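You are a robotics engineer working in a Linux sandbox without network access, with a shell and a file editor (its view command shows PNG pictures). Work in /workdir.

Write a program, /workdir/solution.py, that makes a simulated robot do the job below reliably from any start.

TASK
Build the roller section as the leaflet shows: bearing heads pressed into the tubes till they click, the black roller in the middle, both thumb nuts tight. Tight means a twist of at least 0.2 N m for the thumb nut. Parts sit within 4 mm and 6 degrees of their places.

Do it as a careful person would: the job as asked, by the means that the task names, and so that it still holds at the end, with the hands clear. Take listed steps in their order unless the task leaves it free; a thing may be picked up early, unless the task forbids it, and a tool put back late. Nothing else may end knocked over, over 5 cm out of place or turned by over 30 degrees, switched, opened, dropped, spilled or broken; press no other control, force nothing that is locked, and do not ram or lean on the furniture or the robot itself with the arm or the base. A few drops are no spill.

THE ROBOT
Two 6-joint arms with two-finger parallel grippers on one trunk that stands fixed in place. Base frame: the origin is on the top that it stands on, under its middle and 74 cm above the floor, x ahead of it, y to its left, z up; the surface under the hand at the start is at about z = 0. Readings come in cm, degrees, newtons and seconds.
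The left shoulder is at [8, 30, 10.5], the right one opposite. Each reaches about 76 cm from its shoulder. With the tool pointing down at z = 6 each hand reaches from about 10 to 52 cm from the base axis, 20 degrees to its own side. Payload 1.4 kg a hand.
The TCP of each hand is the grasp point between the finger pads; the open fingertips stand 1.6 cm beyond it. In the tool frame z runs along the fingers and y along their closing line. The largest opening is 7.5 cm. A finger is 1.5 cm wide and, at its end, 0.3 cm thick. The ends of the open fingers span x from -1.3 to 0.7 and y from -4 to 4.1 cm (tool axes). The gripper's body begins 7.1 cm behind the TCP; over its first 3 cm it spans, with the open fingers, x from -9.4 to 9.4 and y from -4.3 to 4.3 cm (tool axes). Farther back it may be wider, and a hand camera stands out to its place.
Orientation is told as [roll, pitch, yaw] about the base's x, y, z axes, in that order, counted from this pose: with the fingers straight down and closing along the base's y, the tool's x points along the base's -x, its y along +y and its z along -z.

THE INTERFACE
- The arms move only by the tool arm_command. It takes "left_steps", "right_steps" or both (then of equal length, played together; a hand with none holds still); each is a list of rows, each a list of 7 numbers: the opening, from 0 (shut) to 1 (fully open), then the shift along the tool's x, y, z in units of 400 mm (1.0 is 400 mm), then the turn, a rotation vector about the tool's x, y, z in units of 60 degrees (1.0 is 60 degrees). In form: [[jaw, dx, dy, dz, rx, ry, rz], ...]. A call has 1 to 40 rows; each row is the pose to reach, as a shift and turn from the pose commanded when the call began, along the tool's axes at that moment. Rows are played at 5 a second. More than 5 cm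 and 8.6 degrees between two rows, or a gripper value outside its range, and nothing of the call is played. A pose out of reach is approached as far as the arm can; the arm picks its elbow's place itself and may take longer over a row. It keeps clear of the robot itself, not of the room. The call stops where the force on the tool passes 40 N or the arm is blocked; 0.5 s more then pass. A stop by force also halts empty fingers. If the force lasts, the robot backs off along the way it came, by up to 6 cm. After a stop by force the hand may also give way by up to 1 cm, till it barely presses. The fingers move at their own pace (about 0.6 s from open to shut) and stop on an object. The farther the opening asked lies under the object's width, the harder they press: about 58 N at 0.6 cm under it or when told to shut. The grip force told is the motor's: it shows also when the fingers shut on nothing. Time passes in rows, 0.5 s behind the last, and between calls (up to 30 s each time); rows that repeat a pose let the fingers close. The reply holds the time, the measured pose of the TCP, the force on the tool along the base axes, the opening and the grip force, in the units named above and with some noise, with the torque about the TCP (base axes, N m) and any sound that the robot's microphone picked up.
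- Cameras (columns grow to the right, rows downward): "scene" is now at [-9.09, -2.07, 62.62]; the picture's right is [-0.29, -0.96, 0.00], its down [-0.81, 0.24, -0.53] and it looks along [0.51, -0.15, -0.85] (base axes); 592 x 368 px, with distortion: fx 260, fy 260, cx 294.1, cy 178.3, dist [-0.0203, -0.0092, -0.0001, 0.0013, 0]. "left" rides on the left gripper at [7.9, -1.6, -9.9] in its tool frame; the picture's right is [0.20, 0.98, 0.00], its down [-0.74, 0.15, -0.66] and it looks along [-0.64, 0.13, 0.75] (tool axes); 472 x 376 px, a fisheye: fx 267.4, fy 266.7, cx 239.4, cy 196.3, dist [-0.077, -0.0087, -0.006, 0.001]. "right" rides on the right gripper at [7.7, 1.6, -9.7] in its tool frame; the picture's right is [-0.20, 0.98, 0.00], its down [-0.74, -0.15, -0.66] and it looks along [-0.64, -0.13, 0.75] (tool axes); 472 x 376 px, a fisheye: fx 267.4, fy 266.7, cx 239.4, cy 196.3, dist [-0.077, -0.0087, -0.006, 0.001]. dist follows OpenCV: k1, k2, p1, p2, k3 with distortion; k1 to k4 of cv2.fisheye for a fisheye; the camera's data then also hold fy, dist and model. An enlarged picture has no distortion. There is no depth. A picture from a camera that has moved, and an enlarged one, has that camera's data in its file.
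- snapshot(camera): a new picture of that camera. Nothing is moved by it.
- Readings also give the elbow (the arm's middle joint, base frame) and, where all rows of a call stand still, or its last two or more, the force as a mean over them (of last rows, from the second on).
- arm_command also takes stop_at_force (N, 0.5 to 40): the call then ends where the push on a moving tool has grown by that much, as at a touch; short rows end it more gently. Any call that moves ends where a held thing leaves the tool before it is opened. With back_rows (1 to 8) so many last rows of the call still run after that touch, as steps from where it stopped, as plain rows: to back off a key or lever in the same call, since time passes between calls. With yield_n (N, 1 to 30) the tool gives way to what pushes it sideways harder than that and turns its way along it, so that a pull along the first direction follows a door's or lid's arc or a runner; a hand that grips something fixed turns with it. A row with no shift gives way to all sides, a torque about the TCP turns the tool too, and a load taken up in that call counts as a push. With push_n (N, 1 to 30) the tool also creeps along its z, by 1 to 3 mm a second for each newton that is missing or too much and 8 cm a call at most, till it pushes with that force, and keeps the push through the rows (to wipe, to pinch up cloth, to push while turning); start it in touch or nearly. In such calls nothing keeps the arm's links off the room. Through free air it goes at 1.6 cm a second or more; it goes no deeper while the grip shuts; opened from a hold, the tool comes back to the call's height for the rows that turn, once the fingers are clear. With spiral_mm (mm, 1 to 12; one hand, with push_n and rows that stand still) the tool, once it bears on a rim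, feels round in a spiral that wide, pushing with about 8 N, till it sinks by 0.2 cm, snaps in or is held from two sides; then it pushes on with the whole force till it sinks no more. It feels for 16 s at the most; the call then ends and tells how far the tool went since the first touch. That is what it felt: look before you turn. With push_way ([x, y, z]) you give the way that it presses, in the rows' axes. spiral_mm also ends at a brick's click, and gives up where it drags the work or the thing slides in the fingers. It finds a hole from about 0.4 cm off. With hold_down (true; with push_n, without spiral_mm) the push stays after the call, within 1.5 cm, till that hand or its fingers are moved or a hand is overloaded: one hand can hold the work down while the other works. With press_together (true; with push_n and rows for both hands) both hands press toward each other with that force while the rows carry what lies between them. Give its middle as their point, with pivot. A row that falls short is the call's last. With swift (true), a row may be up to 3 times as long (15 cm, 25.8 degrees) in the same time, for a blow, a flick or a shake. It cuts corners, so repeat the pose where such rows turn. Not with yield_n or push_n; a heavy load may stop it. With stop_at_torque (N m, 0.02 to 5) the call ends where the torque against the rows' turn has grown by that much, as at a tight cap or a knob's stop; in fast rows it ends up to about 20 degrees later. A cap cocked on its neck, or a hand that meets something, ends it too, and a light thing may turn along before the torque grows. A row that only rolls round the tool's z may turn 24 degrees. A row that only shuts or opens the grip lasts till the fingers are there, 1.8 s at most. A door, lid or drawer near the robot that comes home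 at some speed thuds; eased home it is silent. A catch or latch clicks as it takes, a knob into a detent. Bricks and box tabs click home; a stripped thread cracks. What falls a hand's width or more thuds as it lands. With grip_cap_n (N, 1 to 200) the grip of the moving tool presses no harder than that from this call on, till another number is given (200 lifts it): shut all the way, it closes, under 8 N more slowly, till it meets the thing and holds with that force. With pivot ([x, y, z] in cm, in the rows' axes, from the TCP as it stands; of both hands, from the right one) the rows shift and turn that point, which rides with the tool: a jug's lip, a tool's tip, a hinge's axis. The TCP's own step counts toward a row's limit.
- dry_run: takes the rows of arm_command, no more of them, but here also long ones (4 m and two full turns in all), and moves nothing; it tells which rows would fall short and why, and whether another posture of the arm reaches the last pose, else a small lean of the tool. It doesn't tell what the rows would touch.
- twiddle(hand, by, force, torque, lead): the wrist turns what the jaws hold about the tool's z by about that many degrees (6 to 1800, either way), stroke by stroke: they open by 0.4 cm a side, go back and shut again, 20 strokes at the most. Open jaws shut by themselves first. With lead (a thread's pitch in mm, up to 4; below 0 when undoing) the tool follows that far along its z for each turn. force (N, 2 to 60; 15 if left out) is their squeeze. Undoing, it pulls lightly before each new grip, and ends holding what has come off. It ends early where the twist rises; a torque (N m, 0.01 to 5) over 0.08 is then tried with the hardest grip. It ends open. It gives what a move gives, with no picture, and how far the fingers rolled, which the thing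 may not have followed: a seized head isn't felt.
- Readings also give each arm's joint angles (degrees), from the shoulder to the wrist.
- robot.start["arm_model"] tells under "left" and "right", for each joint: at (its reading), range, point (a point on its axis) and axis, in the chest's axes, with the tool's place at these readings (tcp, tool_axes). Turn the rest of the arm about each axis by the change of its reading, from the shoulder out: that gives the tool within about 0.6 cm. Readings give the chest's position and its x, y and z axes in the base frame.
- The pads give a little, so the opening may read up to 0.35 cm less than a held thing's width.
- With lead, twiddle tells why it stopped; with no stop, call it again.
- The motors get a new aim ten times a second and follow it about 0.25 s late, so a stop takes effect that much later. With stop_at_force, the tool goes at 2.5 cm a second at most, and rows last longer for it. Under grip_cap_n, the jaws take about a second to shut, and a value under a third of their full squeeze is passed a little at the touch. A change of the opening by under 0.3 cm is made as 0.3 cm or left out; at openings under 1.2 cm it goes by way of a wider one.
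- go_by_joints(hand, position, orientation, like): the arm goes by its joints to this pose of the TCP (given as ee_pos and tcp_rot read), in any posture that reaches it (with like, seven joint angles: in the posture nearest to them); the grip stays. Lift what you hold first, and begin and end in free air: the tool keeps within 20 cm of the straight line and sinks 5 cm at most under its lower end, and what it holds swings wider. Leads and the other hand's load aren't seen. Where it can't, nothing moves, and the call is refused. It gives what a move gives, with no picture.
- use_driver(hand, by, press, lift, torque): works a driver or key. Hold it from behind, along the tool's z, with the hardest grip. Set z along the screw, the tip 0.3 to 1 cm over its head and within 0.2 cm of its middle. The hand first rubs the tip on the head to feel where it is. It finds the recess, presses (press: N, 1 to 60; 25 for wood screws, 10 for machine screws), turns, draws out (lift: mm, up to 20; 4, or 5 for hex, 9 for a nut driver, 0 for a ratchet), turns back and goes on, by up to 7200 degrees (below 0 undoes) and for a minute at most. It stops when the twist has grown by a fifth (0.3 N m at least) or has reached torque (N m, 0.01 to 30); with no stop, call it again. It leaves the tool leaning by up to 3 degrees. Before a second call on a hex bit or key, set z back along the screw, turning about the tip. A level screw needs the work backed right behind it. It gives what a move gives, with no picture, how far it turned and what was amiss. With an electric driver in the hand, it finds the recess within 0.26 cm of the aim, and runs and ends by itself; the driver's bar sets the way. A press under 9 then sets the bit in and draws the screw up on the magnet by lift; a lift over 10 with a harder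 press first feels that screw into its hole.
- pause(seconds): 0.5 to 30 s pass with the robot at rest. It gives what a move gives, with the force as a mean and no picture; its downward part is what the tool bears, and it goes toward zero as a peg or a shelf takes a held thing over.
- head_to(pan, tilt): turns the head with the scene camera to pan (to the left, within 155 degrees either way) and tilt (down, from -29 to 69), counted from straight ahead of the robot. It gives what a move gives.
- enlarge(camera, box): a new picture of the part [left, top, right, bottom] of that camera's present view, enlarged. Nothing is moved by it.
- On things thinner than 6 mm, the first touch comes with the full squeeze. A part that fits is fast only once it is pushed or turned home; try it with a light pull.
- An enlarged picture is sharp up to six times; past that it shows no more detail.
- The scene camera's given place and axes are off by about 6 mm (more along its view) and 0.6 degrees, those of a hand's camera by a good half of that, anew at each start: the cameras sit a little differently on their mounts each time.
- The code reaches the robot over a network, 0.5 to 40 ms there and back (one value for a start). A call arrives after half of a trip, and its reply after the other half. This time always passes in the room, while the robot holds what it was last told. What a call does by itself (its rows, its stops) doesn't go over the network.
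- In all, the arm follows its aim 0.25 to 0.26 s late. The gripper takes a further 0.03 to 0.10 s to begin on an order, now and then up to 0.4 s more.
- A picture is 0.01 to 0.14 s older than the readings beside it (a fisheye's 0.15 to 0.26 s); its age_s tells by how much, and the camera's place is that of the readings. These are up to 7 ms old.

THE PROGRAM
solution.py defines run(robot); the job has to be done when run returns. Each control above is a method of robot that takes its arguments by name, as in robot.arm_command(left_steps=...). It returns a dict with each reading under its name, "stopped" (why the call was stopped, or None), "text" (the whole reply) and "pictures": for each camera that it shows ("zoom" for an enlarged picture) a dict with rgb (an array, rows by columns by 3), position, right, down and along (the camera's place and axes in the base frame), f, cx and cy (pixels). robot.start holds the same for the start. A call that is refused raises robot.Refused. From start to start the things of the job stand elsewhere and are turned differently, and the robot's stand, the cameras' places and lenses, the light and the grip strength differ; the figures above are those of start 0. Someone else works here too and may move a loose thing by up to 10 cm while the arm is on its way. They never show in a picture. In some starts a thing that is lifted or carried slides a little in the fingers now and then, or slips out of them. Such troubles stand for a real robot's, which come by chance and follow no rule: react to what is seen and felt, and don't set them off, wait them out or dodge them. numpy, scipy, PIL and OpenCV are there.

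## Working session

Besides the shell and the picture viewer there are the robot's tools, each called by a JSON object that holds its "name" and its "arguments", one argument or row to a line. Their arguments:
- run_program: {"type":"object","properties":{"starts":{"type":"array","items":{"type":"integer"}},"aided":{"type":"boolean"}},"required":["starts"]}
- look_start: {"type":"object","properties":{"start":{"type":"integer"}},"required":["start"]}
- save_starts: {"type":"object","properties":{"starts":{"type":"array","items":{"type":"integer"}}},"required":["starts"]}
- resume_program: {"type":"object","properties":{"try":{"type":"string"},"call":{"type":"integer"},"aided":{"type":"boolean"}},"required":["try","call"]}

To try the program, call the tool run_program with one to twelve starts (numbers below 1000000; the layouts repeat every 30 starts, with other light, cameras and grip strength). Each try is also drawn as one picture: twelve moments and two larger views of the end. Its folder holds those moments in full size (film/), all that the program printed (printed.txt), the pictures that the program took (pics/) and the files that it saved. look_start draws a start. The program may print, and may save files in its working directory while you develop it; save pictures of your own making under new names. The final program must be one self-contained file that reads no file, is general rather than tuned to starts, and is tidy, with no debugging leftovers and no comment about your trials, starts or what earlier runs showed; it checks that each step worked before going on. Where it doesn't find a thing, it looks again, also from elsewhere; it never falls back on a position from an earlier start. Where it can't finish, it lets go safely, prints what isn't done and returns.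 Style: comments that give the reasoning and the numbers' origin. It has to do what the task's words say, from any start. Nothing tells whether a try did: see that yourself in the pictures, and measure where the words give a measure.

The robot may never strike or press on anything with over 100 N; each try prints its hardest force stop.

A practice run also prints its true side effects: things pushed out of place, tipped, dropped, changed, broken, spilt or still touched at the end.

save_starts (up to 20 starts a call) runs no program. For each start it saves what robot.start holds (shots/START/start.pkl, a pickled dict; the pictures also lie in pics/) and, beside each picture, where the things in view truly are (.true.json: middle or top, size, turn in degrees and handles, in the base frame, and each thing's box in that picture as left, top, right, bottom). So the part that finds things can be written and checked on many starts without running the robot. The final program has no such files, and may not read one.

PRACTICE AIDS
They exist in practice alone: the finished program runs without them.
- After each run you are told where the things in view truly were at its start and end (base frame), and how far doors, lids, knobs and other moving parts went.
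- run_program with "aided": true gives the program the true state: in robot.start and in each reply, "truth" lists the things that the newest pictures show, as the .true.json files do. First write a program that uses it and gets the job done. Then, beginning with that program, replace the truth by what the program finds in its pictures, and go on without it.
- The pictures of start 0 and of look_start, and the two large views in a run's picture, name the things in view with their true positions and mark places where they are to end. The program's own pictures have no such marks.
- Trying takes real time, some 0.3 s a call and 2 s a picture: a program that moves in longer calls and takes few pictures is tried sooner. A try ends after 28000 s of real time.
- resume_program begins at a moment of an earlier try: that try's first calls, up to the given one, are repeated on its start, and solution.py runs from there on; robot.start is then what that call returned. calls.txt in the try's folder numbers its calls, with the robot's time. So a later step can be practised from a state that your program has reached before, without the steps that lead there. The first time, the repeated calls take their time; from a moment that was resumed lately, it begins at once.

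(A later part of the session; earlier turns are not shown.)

```bash
cd /workdir; ls; wc -l src/*.py; cat mk.sh; cat src/p0*.py src/p2*.py
```

```text
__pycache__
dev
mk.sh
pics
runs
shots
solution.py
src
start0
tmp
    23 src/p0_head.py
    82 src/p1_geo.py
   208 src/p2_shapes.py
   237 src/p3_vision.py
   108 src/p4_kin.py
   153 src/p5_find.py
    62 src/p5b_kinds.py
   349 src/p6_arm.py
   327 src/p7_cell.py
   360 src/p8_hands.py
   359 src/p9_job.py
  2268 total
#!/bin/bash
# mk.sh main.py [checkpoint.pkl] : development build
cd /workdir; cat src/p[0-9]*.py "$1" > solution.py
if [ -n "$2" ]; then python -c "
import base64,zlib,sys; print('RESUME=',base64.b64encode(zlib.compress(open('$2','rb').read())))" >> solution.py; fi
cat dev/dbg.py >> solution.py; python -m py_compile solution.py; wc -l solution.py
"""Build the roller section with two arms.

Lengths are in cm, angles in radians, forces in N. A pose is a 4 x 4 matrix in the base frame.
"""
import copy
from contextlib import suppress

import cv2
import numpy as np
from scipy.optimize import least_squares
from scipy.sparse.csgraph import dijkstra
from scipy.spatial.distance import cdist
from scipy.spatial.transform import Rotation

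DEG = np.pi / 180
X, Y, Z = np.eye(3)
RANDOM = np.random.default_rng(0)


class Setback(Exception):
    """A step did not go as planned; it is tried anew from what is seen then."""


# ---------------------------------------------------------------- shapes

def box(xs, ys, zs, tint=None):
    low, high = np.array([xs, ys, zs], float).T
    return (low + high) / 2, (high - low) / 2, False, tint


def rod(radius, zs, tint=None, at=(0, 0)):
    return np.r_[at, np.mean(zs)], np.array([radius, radius, (zs[1] - zs[0]) / 2]), True, tint


def circle(count):
    turns = (np.arange(count) + .5) * 2 * np.pi / count
    return np.c_[np.cos(turns), np.sin(turns), np.zeros(count)]


def between(a, b, pitch):
    """Points about `pitch` apart on a line, leaving out its ends."""
    a, b = np.asarray(a, float), np.asarray(b, float)
    count = max(1, int(round(norm(b - a) / pitch)))
    return a + np.outer((np.arange(count) + .5) / count, b - a)


def box_lines(centre, half):
    return [(centre + half * (a * p + b * q - r), centre + half * (a * p + b * q + r))
            for p, q, r in ((X, Y, Z), (Y, Z, X), (Z, X, Y)) for a in (-1, 1) for b in (-1, 1)]


class Shape:
    """Boxes and upright rods, with the edges that show in a picture: lines, rings and the rods' outlines.

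    A ring is (radius, z) about the shape's z axis. Edges are sampled `pitch` apart.
    """

    def __init__(self, solids, rings=(), lines=(), pitch=.5):
        self.solids, self.rings, self.lines, self.pitch = list(solids), list(rings), list(lines), pitch
        self.centres, self.halves, self.round = (np.array([s[i] for s in solids]) for i in range(3))
        points, ways = [np.zeros((0, 3))], [np.zeros((0, 3))]
        for radius, z in rings:
            out = circle(int(2 * np.pi * radius / pitch) + 4)
            points.append(radius * out + z * Z)
            ways.append(np.cross(Z, out))
        for a, b in lines:
            points.append(between(a, b, pitch))
            ways.append(np.tile(unit(np.subtract(b, a)), (len(points[-1]), 1)))
        self.points, self.ways = np.vstack(points), np.vstack(ways)
        patches = [self._surface(*solid[:3]) for solid in solids]
        self.skin = np.vstack(patches)
        self.tints = np.repeat([solid[3] for solid in solids], [len(p) for p in patches])
        self.low, self.high = (self.centres - self.halves).min(0), (self.centres + self.halves).max(0)
        self.middle, self.size = (self.low + self.high) / 2, norm(self.high - self.low)
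        self.ends = np.array([self.low, self.high]) * Z

    def _surface(self, centre, half, is_round):
        pitch = 2 * self.pitch
        if is_round:
            out = half[0] * circle(int(2 * np.pi * half[0] / pitch) + 3)
            rims = [out + z for z in between(-half * Z, half * Z, pitch)]
            return centre + np.vstack(rims + [.85 * out + side * half * Z for side in (-1, 1)])
        faces = [side * half * r + a + between(-half * q, half * q, pitch)
                 for p, q, r in ((X, Y, Z), (Y, Z, X), (Z, X, Y)) for side in (-1, 1)
                 for a in between(-half * p, half * p, pitch)]
        return centre + np.vstack(faces)

    def distance(self, points):
        """Signed distance of points, given in the shape's frame."""
        best = np.inf
        for centre, half, is_round, _ in self.solids:
            d = np.abs(points - centre)
            if is_round:
                d = np.stack([np.hypot(d[..., 0], d[..., 1]), d[..., 2]], -1) - half[1:]
            else:
                d = d - half
            best = np.minimum(best, norm(np.maximum(d, 0)) + np.minimum(d.max(-1), 0))
        return best

    def hides(self, eye, points, shrink=.02):
        """Whether the shape stands between the eye and each point."""
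        start, half = eye - self.centres, np.maximum(self.halves - shrink, .01)
        way = (points - eye)[:, None] + 1e-9
        ends = (np.stack([-half, half])[:, None] - start) / way
        enter, leave = ends.min(0).max(-1), ends.max(0).min(-1)
        a, b = (way[..., :2] ** 2).sum(-1), (way[..., :2] * start[:, :2]).sum(-1)
        root = np.sqrt(np.maximum(b * b - a * ((start[:, :2] ** 2).sum(-1) - half[:, 0] ** 2), 0))
        enter = np.where(self.round, np.maximum(enter, (-b - root) / a), enter)
        leave = np.where(self.round, np.minimum(leave, (-b + root) / a), leave)
        return (np.maximum(enter, 0) < np.minimum(leave, 1)).any(1)

    def outline(self, eye):
        """Points and directions of the edges that the shape itself does not hide from the eye."""
        points, ways = [self.points], [self.ways]
        for centre, half in zip(self.centres[self.round], self.halves[self.round]):
            toward = (eye - centre) * (X + Y)
            if norm(toward) > 1.5 * half[0]:
                near = half[0] / norm(toward)
                for side in (-1, 1):
                    foot = centre + half[0] * (near * unit(toward)
                                               + side * np.sqrt(1 - near ** 2) * np.cross(Z, unit(toward)))
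                    points.append(between(foot - half * Z, foot + half * Z, self.pitch))
                    ways.append(np.tile(Z, (len(points[-1]), 1)))
        points, ways = np.vstack(points), np.vstack(ways)
        keep = ~self.hides(eye, points) & (np.abs(np.sum(ways * unit(points - eye), 1)) < .95)
        return points[keep], ways[keep]


class Assembly:
    """Shapes at fixed poses, which serve together as one shape."""

    def __init__(self, parts):
        self.parts = [(shape, T, inverse(T)) for shape, T in parts]
        self.points = np.vstack([carry(T, shape.points) for shape, T, _ in self.parts])
        self.skin = np.vstack([carry(T, shape.skin) for shape, T, _ in self.parts])
        self.tints = np.concatenate([shape.tints for shape, *_ in self.parts])
        self.low, self.high = (f(np.vstack([self.points, self.skin]), 0) for f in (np.min, np.max))
        self.middle, self.size = (self.low + self.high) / 2, norm(self.high - self.low)

    def distance(self, points):
        return np.min([shape.distance(carry(back, points)) for shape, _, back in self.parts], 0)

    def hides(self, eye, points, shrink=.02):
        return np.any([shape.hides(carry(back, eye[None])[0], carry(back, points), shrink)
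                       for shape, _, back in self.parts], 0)

    def outline(self, eye):
        edges = [(T, *shape.outline(carry(back, eye[None])[0])) for shape, T, back in self.parts]
        points = np.vstack([carry(T, points) for T, points, _ in edges])
        keep = ~self.hides(eye, points)
        return points[keep], np.vstack([ways @ T[:3, :3].T for T, _, ways in edges])[keep]


# The kit's measures, taken from enlarged pictures of its parts.
# Frame: x runs along its walls; it is the same when turned by half a turn.
WALL_TOP, WALL_IN, WALL_OUT, FRAME_END, FEET, PLATE = 5., 7.4, 9., 11.25, .28, .8
NOTCH_PITCH, NOTCH_HALF, NOTCH_FLOOR, NOTCH_BEVEL = 7.5, .55, 3.6, .3
STUD, STUD_TOP, PIN_TOP = np.array([3.75, -8.2, 0]), 8.7, 6.45


def frame_shape():
    profile = [(-FRAME_END, FEET), (-FRAME_END, WALL_TOP)]
    for middle in NOTCH_PITCH * np.arange(-1, 2):
        flank = [(NOTCH_HALF + NOTCH_BEVEL, WALL_TOP), (NOTCH_HALF, WALL_TOP - NOTCH_BEVEL), (NOTCH_HALF, NOTCH_FLOOR)]
        profile += [(middle - x, z) for x, z in flank] + [(middle + x, z) for x, z in flank[::-1]]
    profile += [(FRAME_END, WALL_TOP), (FRAME_END, FEET)]
    length = (-FRAME_END, FRAME_END)
    solids, lines = [box(length, (-WALL_OUT, WALL_OUT), (FEET, PLATE), 'plain')], []
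    for side in (-1, 1):
        across = sorted((side * WALL_IN, side * WALL_OUT))
        solids.append(box(length, across, (FEET, NOTCH_FLOOR), 'plain'))
        for middle in NOTCH_PITCH * np.arange(-1.5, 2):
            ends = middle + np.array([-1, 1]) * (NOTCH_PITCH / 2 - NOTCH_HALF)
            solids.append(box(np.clip(ends, *length), across, (NOTCH_FLOOR, WALL_TOP - NOTCH_BEVEL)))
            ends -= np.array([-1, 1]) * NOTCH_BEVEL
            solids.append(box(np.clip(ends, *length), across, (WALL_TOP - NOTCH_BEVEL, WALL_TOP), 'plain'))
        solids.append(rod(.28, (WALL_TOP, STUD_TOP), at=side * STUD[:2]))
        solids.append(rod(.3, (WALL_TOP, PIN_TOP - .2), at=side * STUD[:2] * (-1, 1)))
        for y in across:
            lines += [((a[0], y, a[1]), (b[0], y, b[1])) for a, b in zip(profile, profile[1:])]
        lines += [((x, across[0], z), (x, across[1], z)) for x, z in profile[1:-1]]
        lines += [((-FRAME_END, side * y, z), (FRAME_END, side * y, z)) for y, z in ((WALL_OUT, FEET), (WALL_IN, PLATE))]
        lines += [((side * FRAME_END, -y, z), (side * FRAME_END, y, z)) for y, z in ((WALL_OUT, FEET), (WALL_IN, PLATE))]
    return Shape(solids, lines=lines, pitch=.8)


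FRAME = frame_shape()
# Head: z runs from the plug to the axle, from the face of the flange that meets the tube.
PLUG, FLANGE, HUB_TOP, AXLE_TOP, AXLE_RADIUS = 1.4, .35, .8, 2.45, .5
HEAD_RODS = [(2.5, (0, FLANGE), 'blue'), (1.2, (FLANGE, HUB_TOP - .1), None), (AXLE_RADIUS, (HUB_TOP - .1, AXLE_TOP - .1), None)]
HEAD_RINGS = [(2.5, 0), (2.5, FLANGE), (1.65, FLANGE + .06), (1.2, HUB_TOP - .1), (.4, AXLE_TOP)]
HEAD = Shape([rod(*part) for part in HEAD_RODS] + [rod(2.24, (.2 - PLUG, 0), 'blue'), rod(2., (-PLUG, .2 - PLUG))],
             rings=HEAD_RINGS + [(2.02, -PLUG)], pitch=.35)
TUBE_RADIUS, TUBE_END = 2.5, 6.5


def roller_shape(tint, heads):
    """A tube with no head, with one at its +z end, or with two."""
    solids, rings = [rod(TUBE_RADIUS, (-TUBE_END, TUBE_END), tint)], []
    for end in (1, -1)[:heads]:
        solids += [rod(radius, np.sort(end * (TUBE_END + np.array(zs))), tint) for radius, zs, tint in HEAD_RODS]
        rings += [(radius, end * (TUBE_END + z)) for radius, z in HEAD_RINGS]
    for end in (1, -1)[heads:]:
        rings += [(TUBE_RADIUS, end * TUBE_END), (2.28, end * TUBE_END)]
    return Shape(solids, rings, pitch=.45)


STEEL, BLACK = ([roller_shape(tint, heads) for heads in range(3)] for tint in ('pale', 'dark'))
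# Guide: z runs along it, x along its two holes.
GUIDE_HALF = np.array([1.2, .9, 11.25])
GUIDE = Shape([box(*np.outer(GUIDE_HALF, (-1, 1)), 'yellow')], lines=box_lines(np.zeros(3), GUIDE_HALF) + [
    (centre + .35 * a[[2, 0, 1]], centre + .35 * b[[2, 0, 1]])
    for centre in (x * X + z * Z for x in (-1.2, 1.2) for z in (-3.75, 3.75))
    for a, b in zip(circle(10), np.roll(circle(10), 1, 0))])
# Nut: z runs from its collar to its knurled head, from the collar's face.
NUT_RADIUS, NUT_COLLAR, NUT_TOP = 1.31, .7, 1.8
NUT = Shape([rod(NUT_RADIUS, (NUT_COLLAR, NUT_TOP), 'dim'), rod(.69, (0, NUT_COLLAR), 'dim')],
            rings=[(NUT_RADIUS, NUT_COLLAR), (NUT_RADIUS, NUT_TOP), (.69, 0), (.34, 0), (.34, NUT_TOP)], pitch=.25)
# The end of a stud that stands out of its guide, from its tip. Only its outline tells; the thread's ridges all look alike.
STUD_END = Shape([rod(.28, (-1.1, -.15))], pitch=.05)
BOARD_TOP = 1.2
BOARD = Shape([box((-13, 13), (-13.5, 13.5), (0, BOARD_TOP), 'plain')],
              lines=box_lines(BOARD_TOP / 2 * Z, np.array([13, 13.5, BOARD_TOP / 2])), pitch=1.5)
# The leaflet, an A3 sheet on a board that leans back; the survey shows its lowest strip.
LEAFLET_LEAN = 28.5
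LEAFLET_FOOT = Shape([box((0, .3), (-21.3, 21.3), (0, 8), 'pale')], pitch=1., lines=[
    (-21.3 * Y, 21.3 * Y), *((y * Y, y * Y + 8 * Z) for y in (-21.3, 21.3))])
LEAFLET = Shape([box((-.3, 15), (-21.6, 21.6), (-8, 30))], pitch=9)
BLOCK = Shape([rod(2.5, (0, 2.4), 'plain')], rings=[(2.5, 0), (2.5, 2.4), (1.3, 2.4)])
```

```bash
cd /workdir; cat src/p9*.py
```

```text
# ---------------------------------------------------------------- the job

ROLLER_HEIGHT = NOTCH_FLOOR + AXLE_RADIUS
GUIDE_TOP = WALL_TOP + 2 * GUIDE_HALF[0]
NUT_DROP = .6       # a nut slips this far over its stud's tip before the thread takes
# The leaflet's steps: each part with its seat in the frame. The roller farthest from the robot comes first.
STEPS = ([(name, shapes[2], pose((x * NOTCH_PITCH, 0, ROLLER_HEIGHT), 90 * DEG * X)) for name, shapes, x in (
             ('the first steel roller', STEEL, 1), ('the black roller', BLACK, 0), ('the second steel roller', STEEL, -1))]
         + [(f'the {name} guide', GUIDE, pose(side * STUD * Y + (GUIDE_TOP - GUIDE_HALF[0]) * Z, 90 * DEG * Y))
            for name, side in (('first', 1), ('second', -1))]
         + [(f'the {name} thumb nut', NUT, pose(side * STUD + GUIDE_TOP * Z)) for name, side in (('first', 1), ('second', -1))])
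PRESSING_HAND = Shape([rod(2.6, (0, 6)), rod(4, (6, 12)), rod(7, (12, 30))], pitch=9)    # room kept over a tube
STUD_ROOM = Shape([rod(.9, (WALL_TOP, STUD_TOP + .3), at=side * STUD[:2]) for side in (1, -1)], pitch=9)
# Where a part does not go in at once, places round the first aim are tried, as far apart as a bevel catches.
AROUND = pose(np.vstack([np.zeros((2, 3)), .2 * circle(4), .35 * circle(6)]))
# A nut has to meet the tip within about 0.12 cm (x is along the line of sight); its second touch is beside the hole.
NUT_SEARCH = np.vstack([0 * X, .45 * Y, np.outer((0, .14, -.14, .28, -.28), X), .18 * circle(4), .3 * circle(6)])
TIGHT = .4          # N m; twice what is asked, since friction blurs the twist that is felt by about 0.1
STROKE_STEP, STROKE_OPENING = 4 * DEG, 4.6


def heads_in(tube):
    return (STEEL if tube.shape in STEEL else BLACK).index(tube.shape)


def off_upright(weight):
    return lambda arm, q, tools: weight * angle(tools[:, :3, 2], -Z)


class Job(Hands):

    def __init__(self, robot):
        super().__init__(robot)
        self.done = 0

    # Putting a part into its seat, which is a pose in the frame of another thing, the base.

    def see_seat(self, arm, base, seat, points):
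        """Where a hand's camera has a seat. One picture shows it and the held part, so the arm's errors drop out."""
        around = carry(base.T @ seat, points[:, None] + 2.6 * circle(8)).reshape(-1, 3)
        fixed = base is self.frame
        view = self.close_up(arm, np.vstack([arm.held.skin(), around]) if arm.held else around, 6 if fixed else .8)
        if arm.held:
            self.check_grip(arm, view)
        # The frame's place is known well; a wide search could take a held guide's edges for those of a wall.
        sight = self.sight(view, base, spread(.1, .2), .62) if fixed else self.sight(view, base, spread(.4, 1))
        if not sight.clear:
            raise Setback(f'the {base.name} is not where it should be')
        return (sight.T if fixed else nearest_turn(sight.T, base.T)) @ seat

    def line_up(self, arm, base, seat, points, height):
        """Bring some points of the held part to a height over their places; returns the seat's pose."""
        for _ in range(3):
            T = self.see_seat(arm, base, seat, points)
            T = T if arm.held.shape is GUIDE else nearest_turn(T, arm.held.T)
            tool = shifted(T, height * Z) @ inverse(arm.grip)
            far = norm(gap(tool, arm.tool())[:3]) > .6
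            if far:
                arm.slide(shifted(tool, .2 * Z), .1)
            arm.settle(tool, carry(arm.grip, points))
            if not far:
                break
        return T

    def descents(self, arm, base, seats, points, above, below):
        """Lower the held part toward one seat after the other, and tell each time how high its points stay."""
        for seat in seats:
            T = self.line_up(arm, base, seat, points, above)
            self.press_on(arm, shifted(T, below * Z), below < 0)
            note('  descent', arm.held.name, (carry(arm.held.T, points) - carry(T, points)).ravel(), self.reply[arm.hand + '_contact_force'])
            yield (carry(arm.held.T, points) - carry(T, points))[:, 2]
            arm.slide(shifted(T, (above + .4) * Z) @ inverse(arm.grip), .1)

    def press_on(self, arm, T, touch=True):
        """Lower the held part slowly toward a pose, and see where it stays."""
        arm.slide(T @ inverse(arm.grip), .06)
        if touch:       # the joints' friction alone could hold it up by 0.4 cm
            arm.push(-4 * Z)
        self.check_grip(arm)

    def insert(self, arm, seats, points, above, below):
        """Lower the held part till it is down; on an edge it would stay more than 1 cm higher."""
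        if not any(heights.max() < max(below, 0) + .6 for heights in self.descents(arm, self.frame, seats, points, above, below)):
            raise Setback(f'the {arm.held.name} does not go into its place')

    # Bearing heads.

    def head_goal(self, mouth, in_the_way):
        def wrist_load(arm, q, tools):      # the wrist is soft: a push should pass close by its joints
            return norm(arm.true.torques(q, Z, 30 * Z)[:, 3:])

        return Goal(mouth @ KINDS[HEAD].turns, [self.right], PLUG + .9, wrist_load, in_the_way)

    def plan_press(self, tube):
        """Where the left hand is to stand a tube, open end up, so that the right one can press a head into it."""
        upright = pose((TUBE_END + AXLE_TOP) * Z) @ FLIPS[1:] if heads_in(tube) else pose(TUBE_END * Z) @ FLIPS
        plans = []
        for spot in self.spots(4, (40, 32), 6):
            mouth = pose(spot + upright[0, :3, 3] + TUBE_END * Z)
            stand = Goal(shifted(upright, spot)[:, None] @ tube.kind.turns, [self.left], 2,
                         in_the_way=[Thing(PRESSING_HAND, mouth)])
            costs, poses = self.rate(self.left, tube, stand)
            best = costs.argmin()
            if np.isfinite(costs[best]):
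                q = self.left.true.backward(poses[best] @ tube.kind.grasps.poses[best])
                press = self.head_goal(mouth, [Thing(tube.shape, poses[best]), *self.left.limbs(q, 2 * TUBE_RADIUS + 1)])
                plans.append((costs[best] + self.rate(self.right, tube, press, KINDS[HEAD].grasps)[0].min(), stand, press))
        if not any(np.isfinite(plan[0]) for plan in plans):
            raise Setback('there is no room to press')
        note('plans', np.array([plan[0] for plan in plans]))
        return min(plans, key=lambda plan: plan[0] + self.setbacks * RANDOM.random())[1:]

    def press_head(self, tube):
        left, right = self.arms
        self.in_stock(HEAD)
        stand, press = self.plan_press(tube)
        self.fetch(tube, stand, pick=False)
        head = self.handiest(HEAD, press)
        self.fetch(head, press)
        self.fetch(tube, stand)
        self.fetch(head, press)         # it was put aside if the tube needed both hands
        self.lower(left, stand)
        left.busy = True
        left.push(-3 * Z, left.grip[:3, 3])
        end = FLIPS[int(tube.T[2, 2] < 0)] @ pose(TUBE_END * Z)
        self.hover(right, self.head_goal(tube.T @ end, self.body(left)))
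        # The plug's tapered end goes in freely; its last 0.4 cm need the push.
        if not any(height < .7 and self.click_home(right)
                   for height, in self.descents(right, tube, end @ AROUND[:6], -PLUG * Z[None], PLUG + .3, .2)):
            raise Setback('the bearing head does not click home')
        self.things.remove(head)
        tube.T = tube.T @ end @ pose(-TUBE_END * Z)
        tube.shape = (STEEL if tube.shape in STEEL else BLACK)[heads_in(tube) + 1]
        left.grip = inverse(left.tool()) @ tube.T
        self.let_go(right, tube)
        left.busy = False
        right.park()
        left.draw_off(2 * Z, .15)
        self.check_grip(left)
        checkpoint(self, 'pressed')

    def click_home(self, arm):
        """Push harder by steps till the click is heard, at about 22 N; the robot stops by itself at 40 N."""
        self.heard = ''
        for force in (10, 18, 24, 29, 33, 37):
            stop = arm.push(-force * Z, arm.grip[:3, 3])
            note('  push', force, arm.held.T[:3, 3], self.reply[arm.hand + '_contact_force'], self.heard)
            if 'snap' in self.heard or stop:
                break
        return 'snap' in self.heard

    # Each of the next three leaves a part in its seat, still held, and returns the arm.

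    def lay_roller(self, shape, seat):
        roller = max(self.in_stock(*(STEEL if shape in STEEL else BLACK)[::-1]),
                     key=lambda tube: (heads_in(tube), bool(self.holder(tube)), -tube.T[0, 3]))
        while heads_in(roller) < 2:
            self.press_head(roller)
        goal = Goal((self.frame.T @ seat @ FLIPS)[:, None] @ roller.kind.turns, self.arms, 2.8, off_upright(2),
                    [Thing(STUD_ROOM, self.frame.T)])
        arm = self.fetch(roller, goal)
        seat = inverse(self.frame.T) @ self.hover(arm, goal)
        # The hubs, of radius 1.2, have 0.2 cm of play between the walls; they stay over them while it is lined up.
        ends, above = np.outer((-WALL_IN, WALL_IN), Z), WALL_TOP + 1.2 + .25 - ROLLER_HEIGHT
        for _ in range(8):
            for heights in self.descents(arm, self.frame, [seat], ends, above, -.3):
                if heights.max() < .6:
                    return arm
                seat = seat @ pose(.12 * np.sign(heights[0] - heights[1]) * Z)      # away from the end that stays up
        raise Setback(f'the {roller.name} does not go into its place')

    def lay_guide(self, shape, seat):
        stud = STUD * np.sign(seat[1, 3] * STUD[1])

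        def off_stud(arm, q, tools):        # held at the stud's hole, that hole is steered best
            return .3 * norm(tools[:, :2, 3] - carry(self.frame.T, stud[None])[0, :2])

        goal = Goal((self.frame.T @ seat @ FLIPS)[:, None] @ KINDS[shape].turns, self.arms, LIFT + .4, off_stud)
        arm = self.fetch(self.handiest(shape, goal), goal)
        seat = inverse(self.frame.T) @ self.hover(arm, goal)
        hole, pin = carry(inverse(seat), np.array([stud, stud * (-1, 1, 1)]) + WALL_TOP * Z)
        self.insert(arm, AROUND @ seat, np.array([hole, hole, hole, pin]), STUD_TOP - WALL_TOP + .3, PIN_TOP - WALL_TOP + .5)
        # On its stud it can only swing; a degree is 0.13 cm at the pin.
        swings = pose(stud) @ spin(Z, np.array([0, 0, 1.5, -1.5, 3, -3]) * DEG) @ pose(-stud)
        self.insert(arm, swings @ seat, np.array([hole, pin]), PIN_TOP - WALL_TOP + .3, -.3)
        return arm

    def lay_nut(self, shape, seat):
        """A picture tells where the stud is across the line of sight; along it, the nut feels for its small drop."""
        tip = self.frame.T @ shifted(seat, (STUD_TOP - GUIDE_TOP) * Z)
        goal = Goal(tip @ KINDS[shape].turns, self.arms, 1.6, off_upright(6))
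        arm = self.fetch(self.handiest(shape, goal), goal)
        self.hover(arm, goal)
        nut = arm.held
        view = self.close_up(arm, np.vstack([nut.skin(), carry(tip, STUD_END.skin)]), .8)
        self.check_grip(arm, view)
        facing = spin(Z, np.arctan2(*(tip - view.T)[1::-1, 3]))
        sight = fit(view, STUD_END, tip, spread((.01, .15, .01), .1, facing), [nut])
        note('stud', sight.edges, sight.count, (sight.T - tip)[:3, 3] @ facing[:3, :3], unit((tip - view.T)[:3, 3]))
        tip = sight.T if sight.edges > .4 else tip
        top = STUD_TOP - .25        # the arm's height is true to about that; a touch on the tip tells it better
        for offset in carry(facing, NUT_SEARCH):
            T = nearest_turn(shifted(tip, offset), nut.T)
            arm.slide(shifted(T, .55 * Z) @ inverse(arm.grip), .1)
            arm.settle(shifted(T, .35 * Z) @ inverse(arm.grip), arm.grip[None, :3, 3], within=.05)
            before = (nut.T - tip)[:3, 3] @ facing[:3, :3]
            self.press_on(arm, shifted(T, -(NUT_DROP + .3) * Z))
            note('  touch', nut.T[2, 3], 'before', before, 'after', (nut.T - tip)[:3, 3] @ facing[:3, :3], true_error(nut))
            # Had it slid off beside the stud, it would be 1 cm off.
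            if .6 * NUT_DROP < top - nut.T[2, 3] < 2 * NUT_DROP and norm((nut.T - tip)[:2, 3]) < .55:
                return arm
            top = max(top, nut.T[2, 3])
            arm.draw_off((STUD_TOP + .7 - nut.T[2, 3]) * Z, .1)
        raise Setback('the thumb nut does not go over its stud')

    # Tightening.

    def plan_strokes(self, nut, T, arms):
        """The arm and the tool poses of the longest clockwise stroke about a nut's seat.

        The fingers stand beside the wrist's axis, so all joints take part. Far out, the hand has to lean.
        """
        plans = []
        for arm in arms:
            for lean in range(-30, 31, 5):
                # The fingertips stay 0.9 cm over the guide and reach the knurl all along the nut's way.
                hold = pose(1.25 * Z, (180 - lean) * DEG * Y) @ pose(-1.25 * Z)
                tools = T @ spin(-Z, np.arange(0, 4 * np.pi, STROKE_STEP)) @ hold
                q = arm.true.backward(tools)
                good = np.minimum(arm.true.slack(q), arm.true.slack(arm.true.backward(backed(tools, 3)))) > 4 * DEG
                good[1:] &= np.abs(np.diff(q, axis=0)).max(1) < 2 * STROKE_STEP
                good[good] = arm.room(q[good], self.surroundings(nut), STROKE_OPENING) > .3
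                run = max(np.split(np.arange(len(good)), np.flatnonzero(~good)), key=len)[1:]
                merit = len(run) * STROKE_STEP - 3 * abs(lean) * DEG - .2 * arm.dislike(q[run]).max(initial=0)
                plans.append((merit if len(run) > 8 else -np.inf, arm, tools[run]))
        merit, arm, tools = max(plans, key=lambda plan: plan[0])
        if np.isinf(merit):
            raise Setback('no hand can turn the thumb nut')
        note('strokes', arm.hand, len(tools) * STROKE_STEP / DEG, angle(tools[0, :3, 2], -Z) / DEG, T[:3, 3])
        return arm, tools

    def stroke(self, arm, path, drags):
        """Turn the held nut along a path till it is tight; `drags` gathers the twists felt while it runs free.

        The twist is the wrist's spring times its lag. On the guide it grows by only 0.013 N m a degree, so
        steps of 32 degrees, and of 8 once it grows, do not overshoot much.
        """
        at, twist = 0, TIGHT / 2
        while at < len(path) - 1 and twist < TIGHT:
            to = at + (2 if twist > TIGHT / 4 else 8)
            arm.follow(path[at:to + 1], force=-1.5 * Z)     # a light push lets the thread take
            felt = STIFFNESS[5] * (arm.aim[5] - arm.motors[5])
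            at, twist = to, felt - np.median(drags)
            note('   twist', at, felt, twist, (arm.tool()[:3, 3] - arm.true.forward(path[min(at, len(path) - 1)])[:3, 3]))
            if twist < TIGHT / 4:
                drags.append(felt)
        return min(at, len(path) - 1), twist >= TIGHT

    def tighten(self, nut, seat):
        """Screw a nut down, stroke by stroke, till two grips in a row find it tight."""
        arm, tools = self.plan_strokes(nut, self.frame.T @ seat, self.arms)
        self.free(arm)
        arm.opening = STROKE_OPENING
        self.move(arm, backed(tools[len(tools) // 2], 3))
        T = self.see_seat(arm, self.frame, seat, np.zeros((1, 3)))
        tools = self.plan_strokes(nut, T, [arm])[1]
        self.move(arm, backed(tools[0], 3))
        arm.slide(backed(tools[0], .3), .15)
        # The way back is a little higher, since a fast hand sags.
        path, way_back = arm.true.backward(tools), arm.true.backward(backed(tools, .3))
        drags, turned, tight = [STIFFNESS[5] * FRICTION[5] + .05] * 3, 0, 0
        while tight < 2:
            if turned > 2 * np.pi * 13:     # it needs 7 turns at most, at a pitch of 0.1 cm
                raise Setback('the thumb nut does not get tight')
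            arm.settle(tools[0], within=.15, tries=2, upright=1)
            arm.jaws(0)
            if abs(arm.width() + PAD_GIVE - 2 * NUT_RADIUS) > .4:
                raise Setback('the fingers missed the thumb nut')
            at, stopped = self.stroke(arm, path, drags)
            turned, tight = turned + at * STROKE_STEP, tight + 1 if stopped else 0
            note('  stroke', turned / DEG, tight, np.median(drags), true_error(nut, self.frame.T @ seat), true_error(self.frame))
            arm.relax()
            arm.jaws(STROKE_OPENING)
            arm.follow(np.vstack([arm.q(), way_back[at::-1]]), 1.6)
        arm.draw_off(-STAND_OFF * arm.tool()[:3, 2])
        nut.T = T
        if self.locate(self.close_up(arm, nut.skin(), 3), nut, spread(.3, 2)) and nut.T[2, 3] > T[2, 3] + .45:
            raise Setback('the thumb nut has jammed above the guide')

    # The whole.

    def seated(self, shape, seat):
        """The part that sits in a seat, if any; one that rests on an edge is 1.4 cm too high or more."""
        ends = carry(self.frame.T @ seat, shape.ends)
        return next((part for part in self.all_of(shape) if not self.holder(part)
                     and cdist(ends, carry(part.T, shape.ends)).min(1).max() < 1.2), None)

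    def next_step(self):
        _, shape, seat = STEPS[self.done]
        part = self.seated(shape, seat)
        if not part:
            arm = {GUIDE: self.lay_guide, NUT: self.lay_nut}.get(shape, self.lay_roller)(shape, seat)
            part = arm.held
            self.let_go(arm, part)
            if not (self.locate(self.close_up(arm, part.skin(), 2), part, spread(.3, 2)) and self.seated(shape, seat)):
                raise Setback(f'the {part.name} has not stayed in its place')
        if shape is NUT:
            checkpoint(self, 'nut on')
            self.tighten(part, seat)
        self.done += 1
        self.things.remove(part)
        self.frame.shape = Assembly([(FRAME, pose())] + [step[1:] for step in STEPS[:self.done]])
        checkpoint(self, f'done {self.done}')

    def build(self):
        """Each step, and each new try at one, begins with a fresh look at everything."""
        while self.done < len(STEPS) and self.setbacks < 10:
            try:
                if self.setbacks:
                    self.withdraw()
                self.take_stock()
                for arm in self.arms:
                    if not arm.calibrated:
                        self.calibrate(arm)
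                        checkpoint(self, 'calibrated')
                self.next_step()
                self.setbacks = 0
            except Setback as setback:
                print(f'{STEPS[self.done][0]}: {setback}')
                note('SETBACK', setback)
                self.setbacks += 1

    def wind_up(self):
        """Put down what is held, and take the hands away."""
        for attempt in range(4):
            try:
                if attempt or self.setbacks:
                    self.withdraw()
                for arm in self.arms:
                    if arm.held and attempt > 1:        # no good place is in reach: set it down where it is
                        arm.draw_off(-(arm.held.skin()[:, 2].min() - BOARD_TOP / 2) * Z)
                        self.let_go(arm, arm.held)
                    self.free(arm)
                return self.survey()
            except Setback as setback:
                print(f'clearing up: {setback}')
        return None


def run(robot):
    job = Job(robot)
    job.build()
    view = job.wind_up()
    if job.done < len(STEPS):
        print('Not done:', ', '.join(step[0] for step in STEPS[job.done:]))
    elif view is None or np.isinf(job.drift(view, job.frame)):
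        print('All steps were done, but the last look does not confirm the result.')
    else:
        print('The roller section is built.')
```

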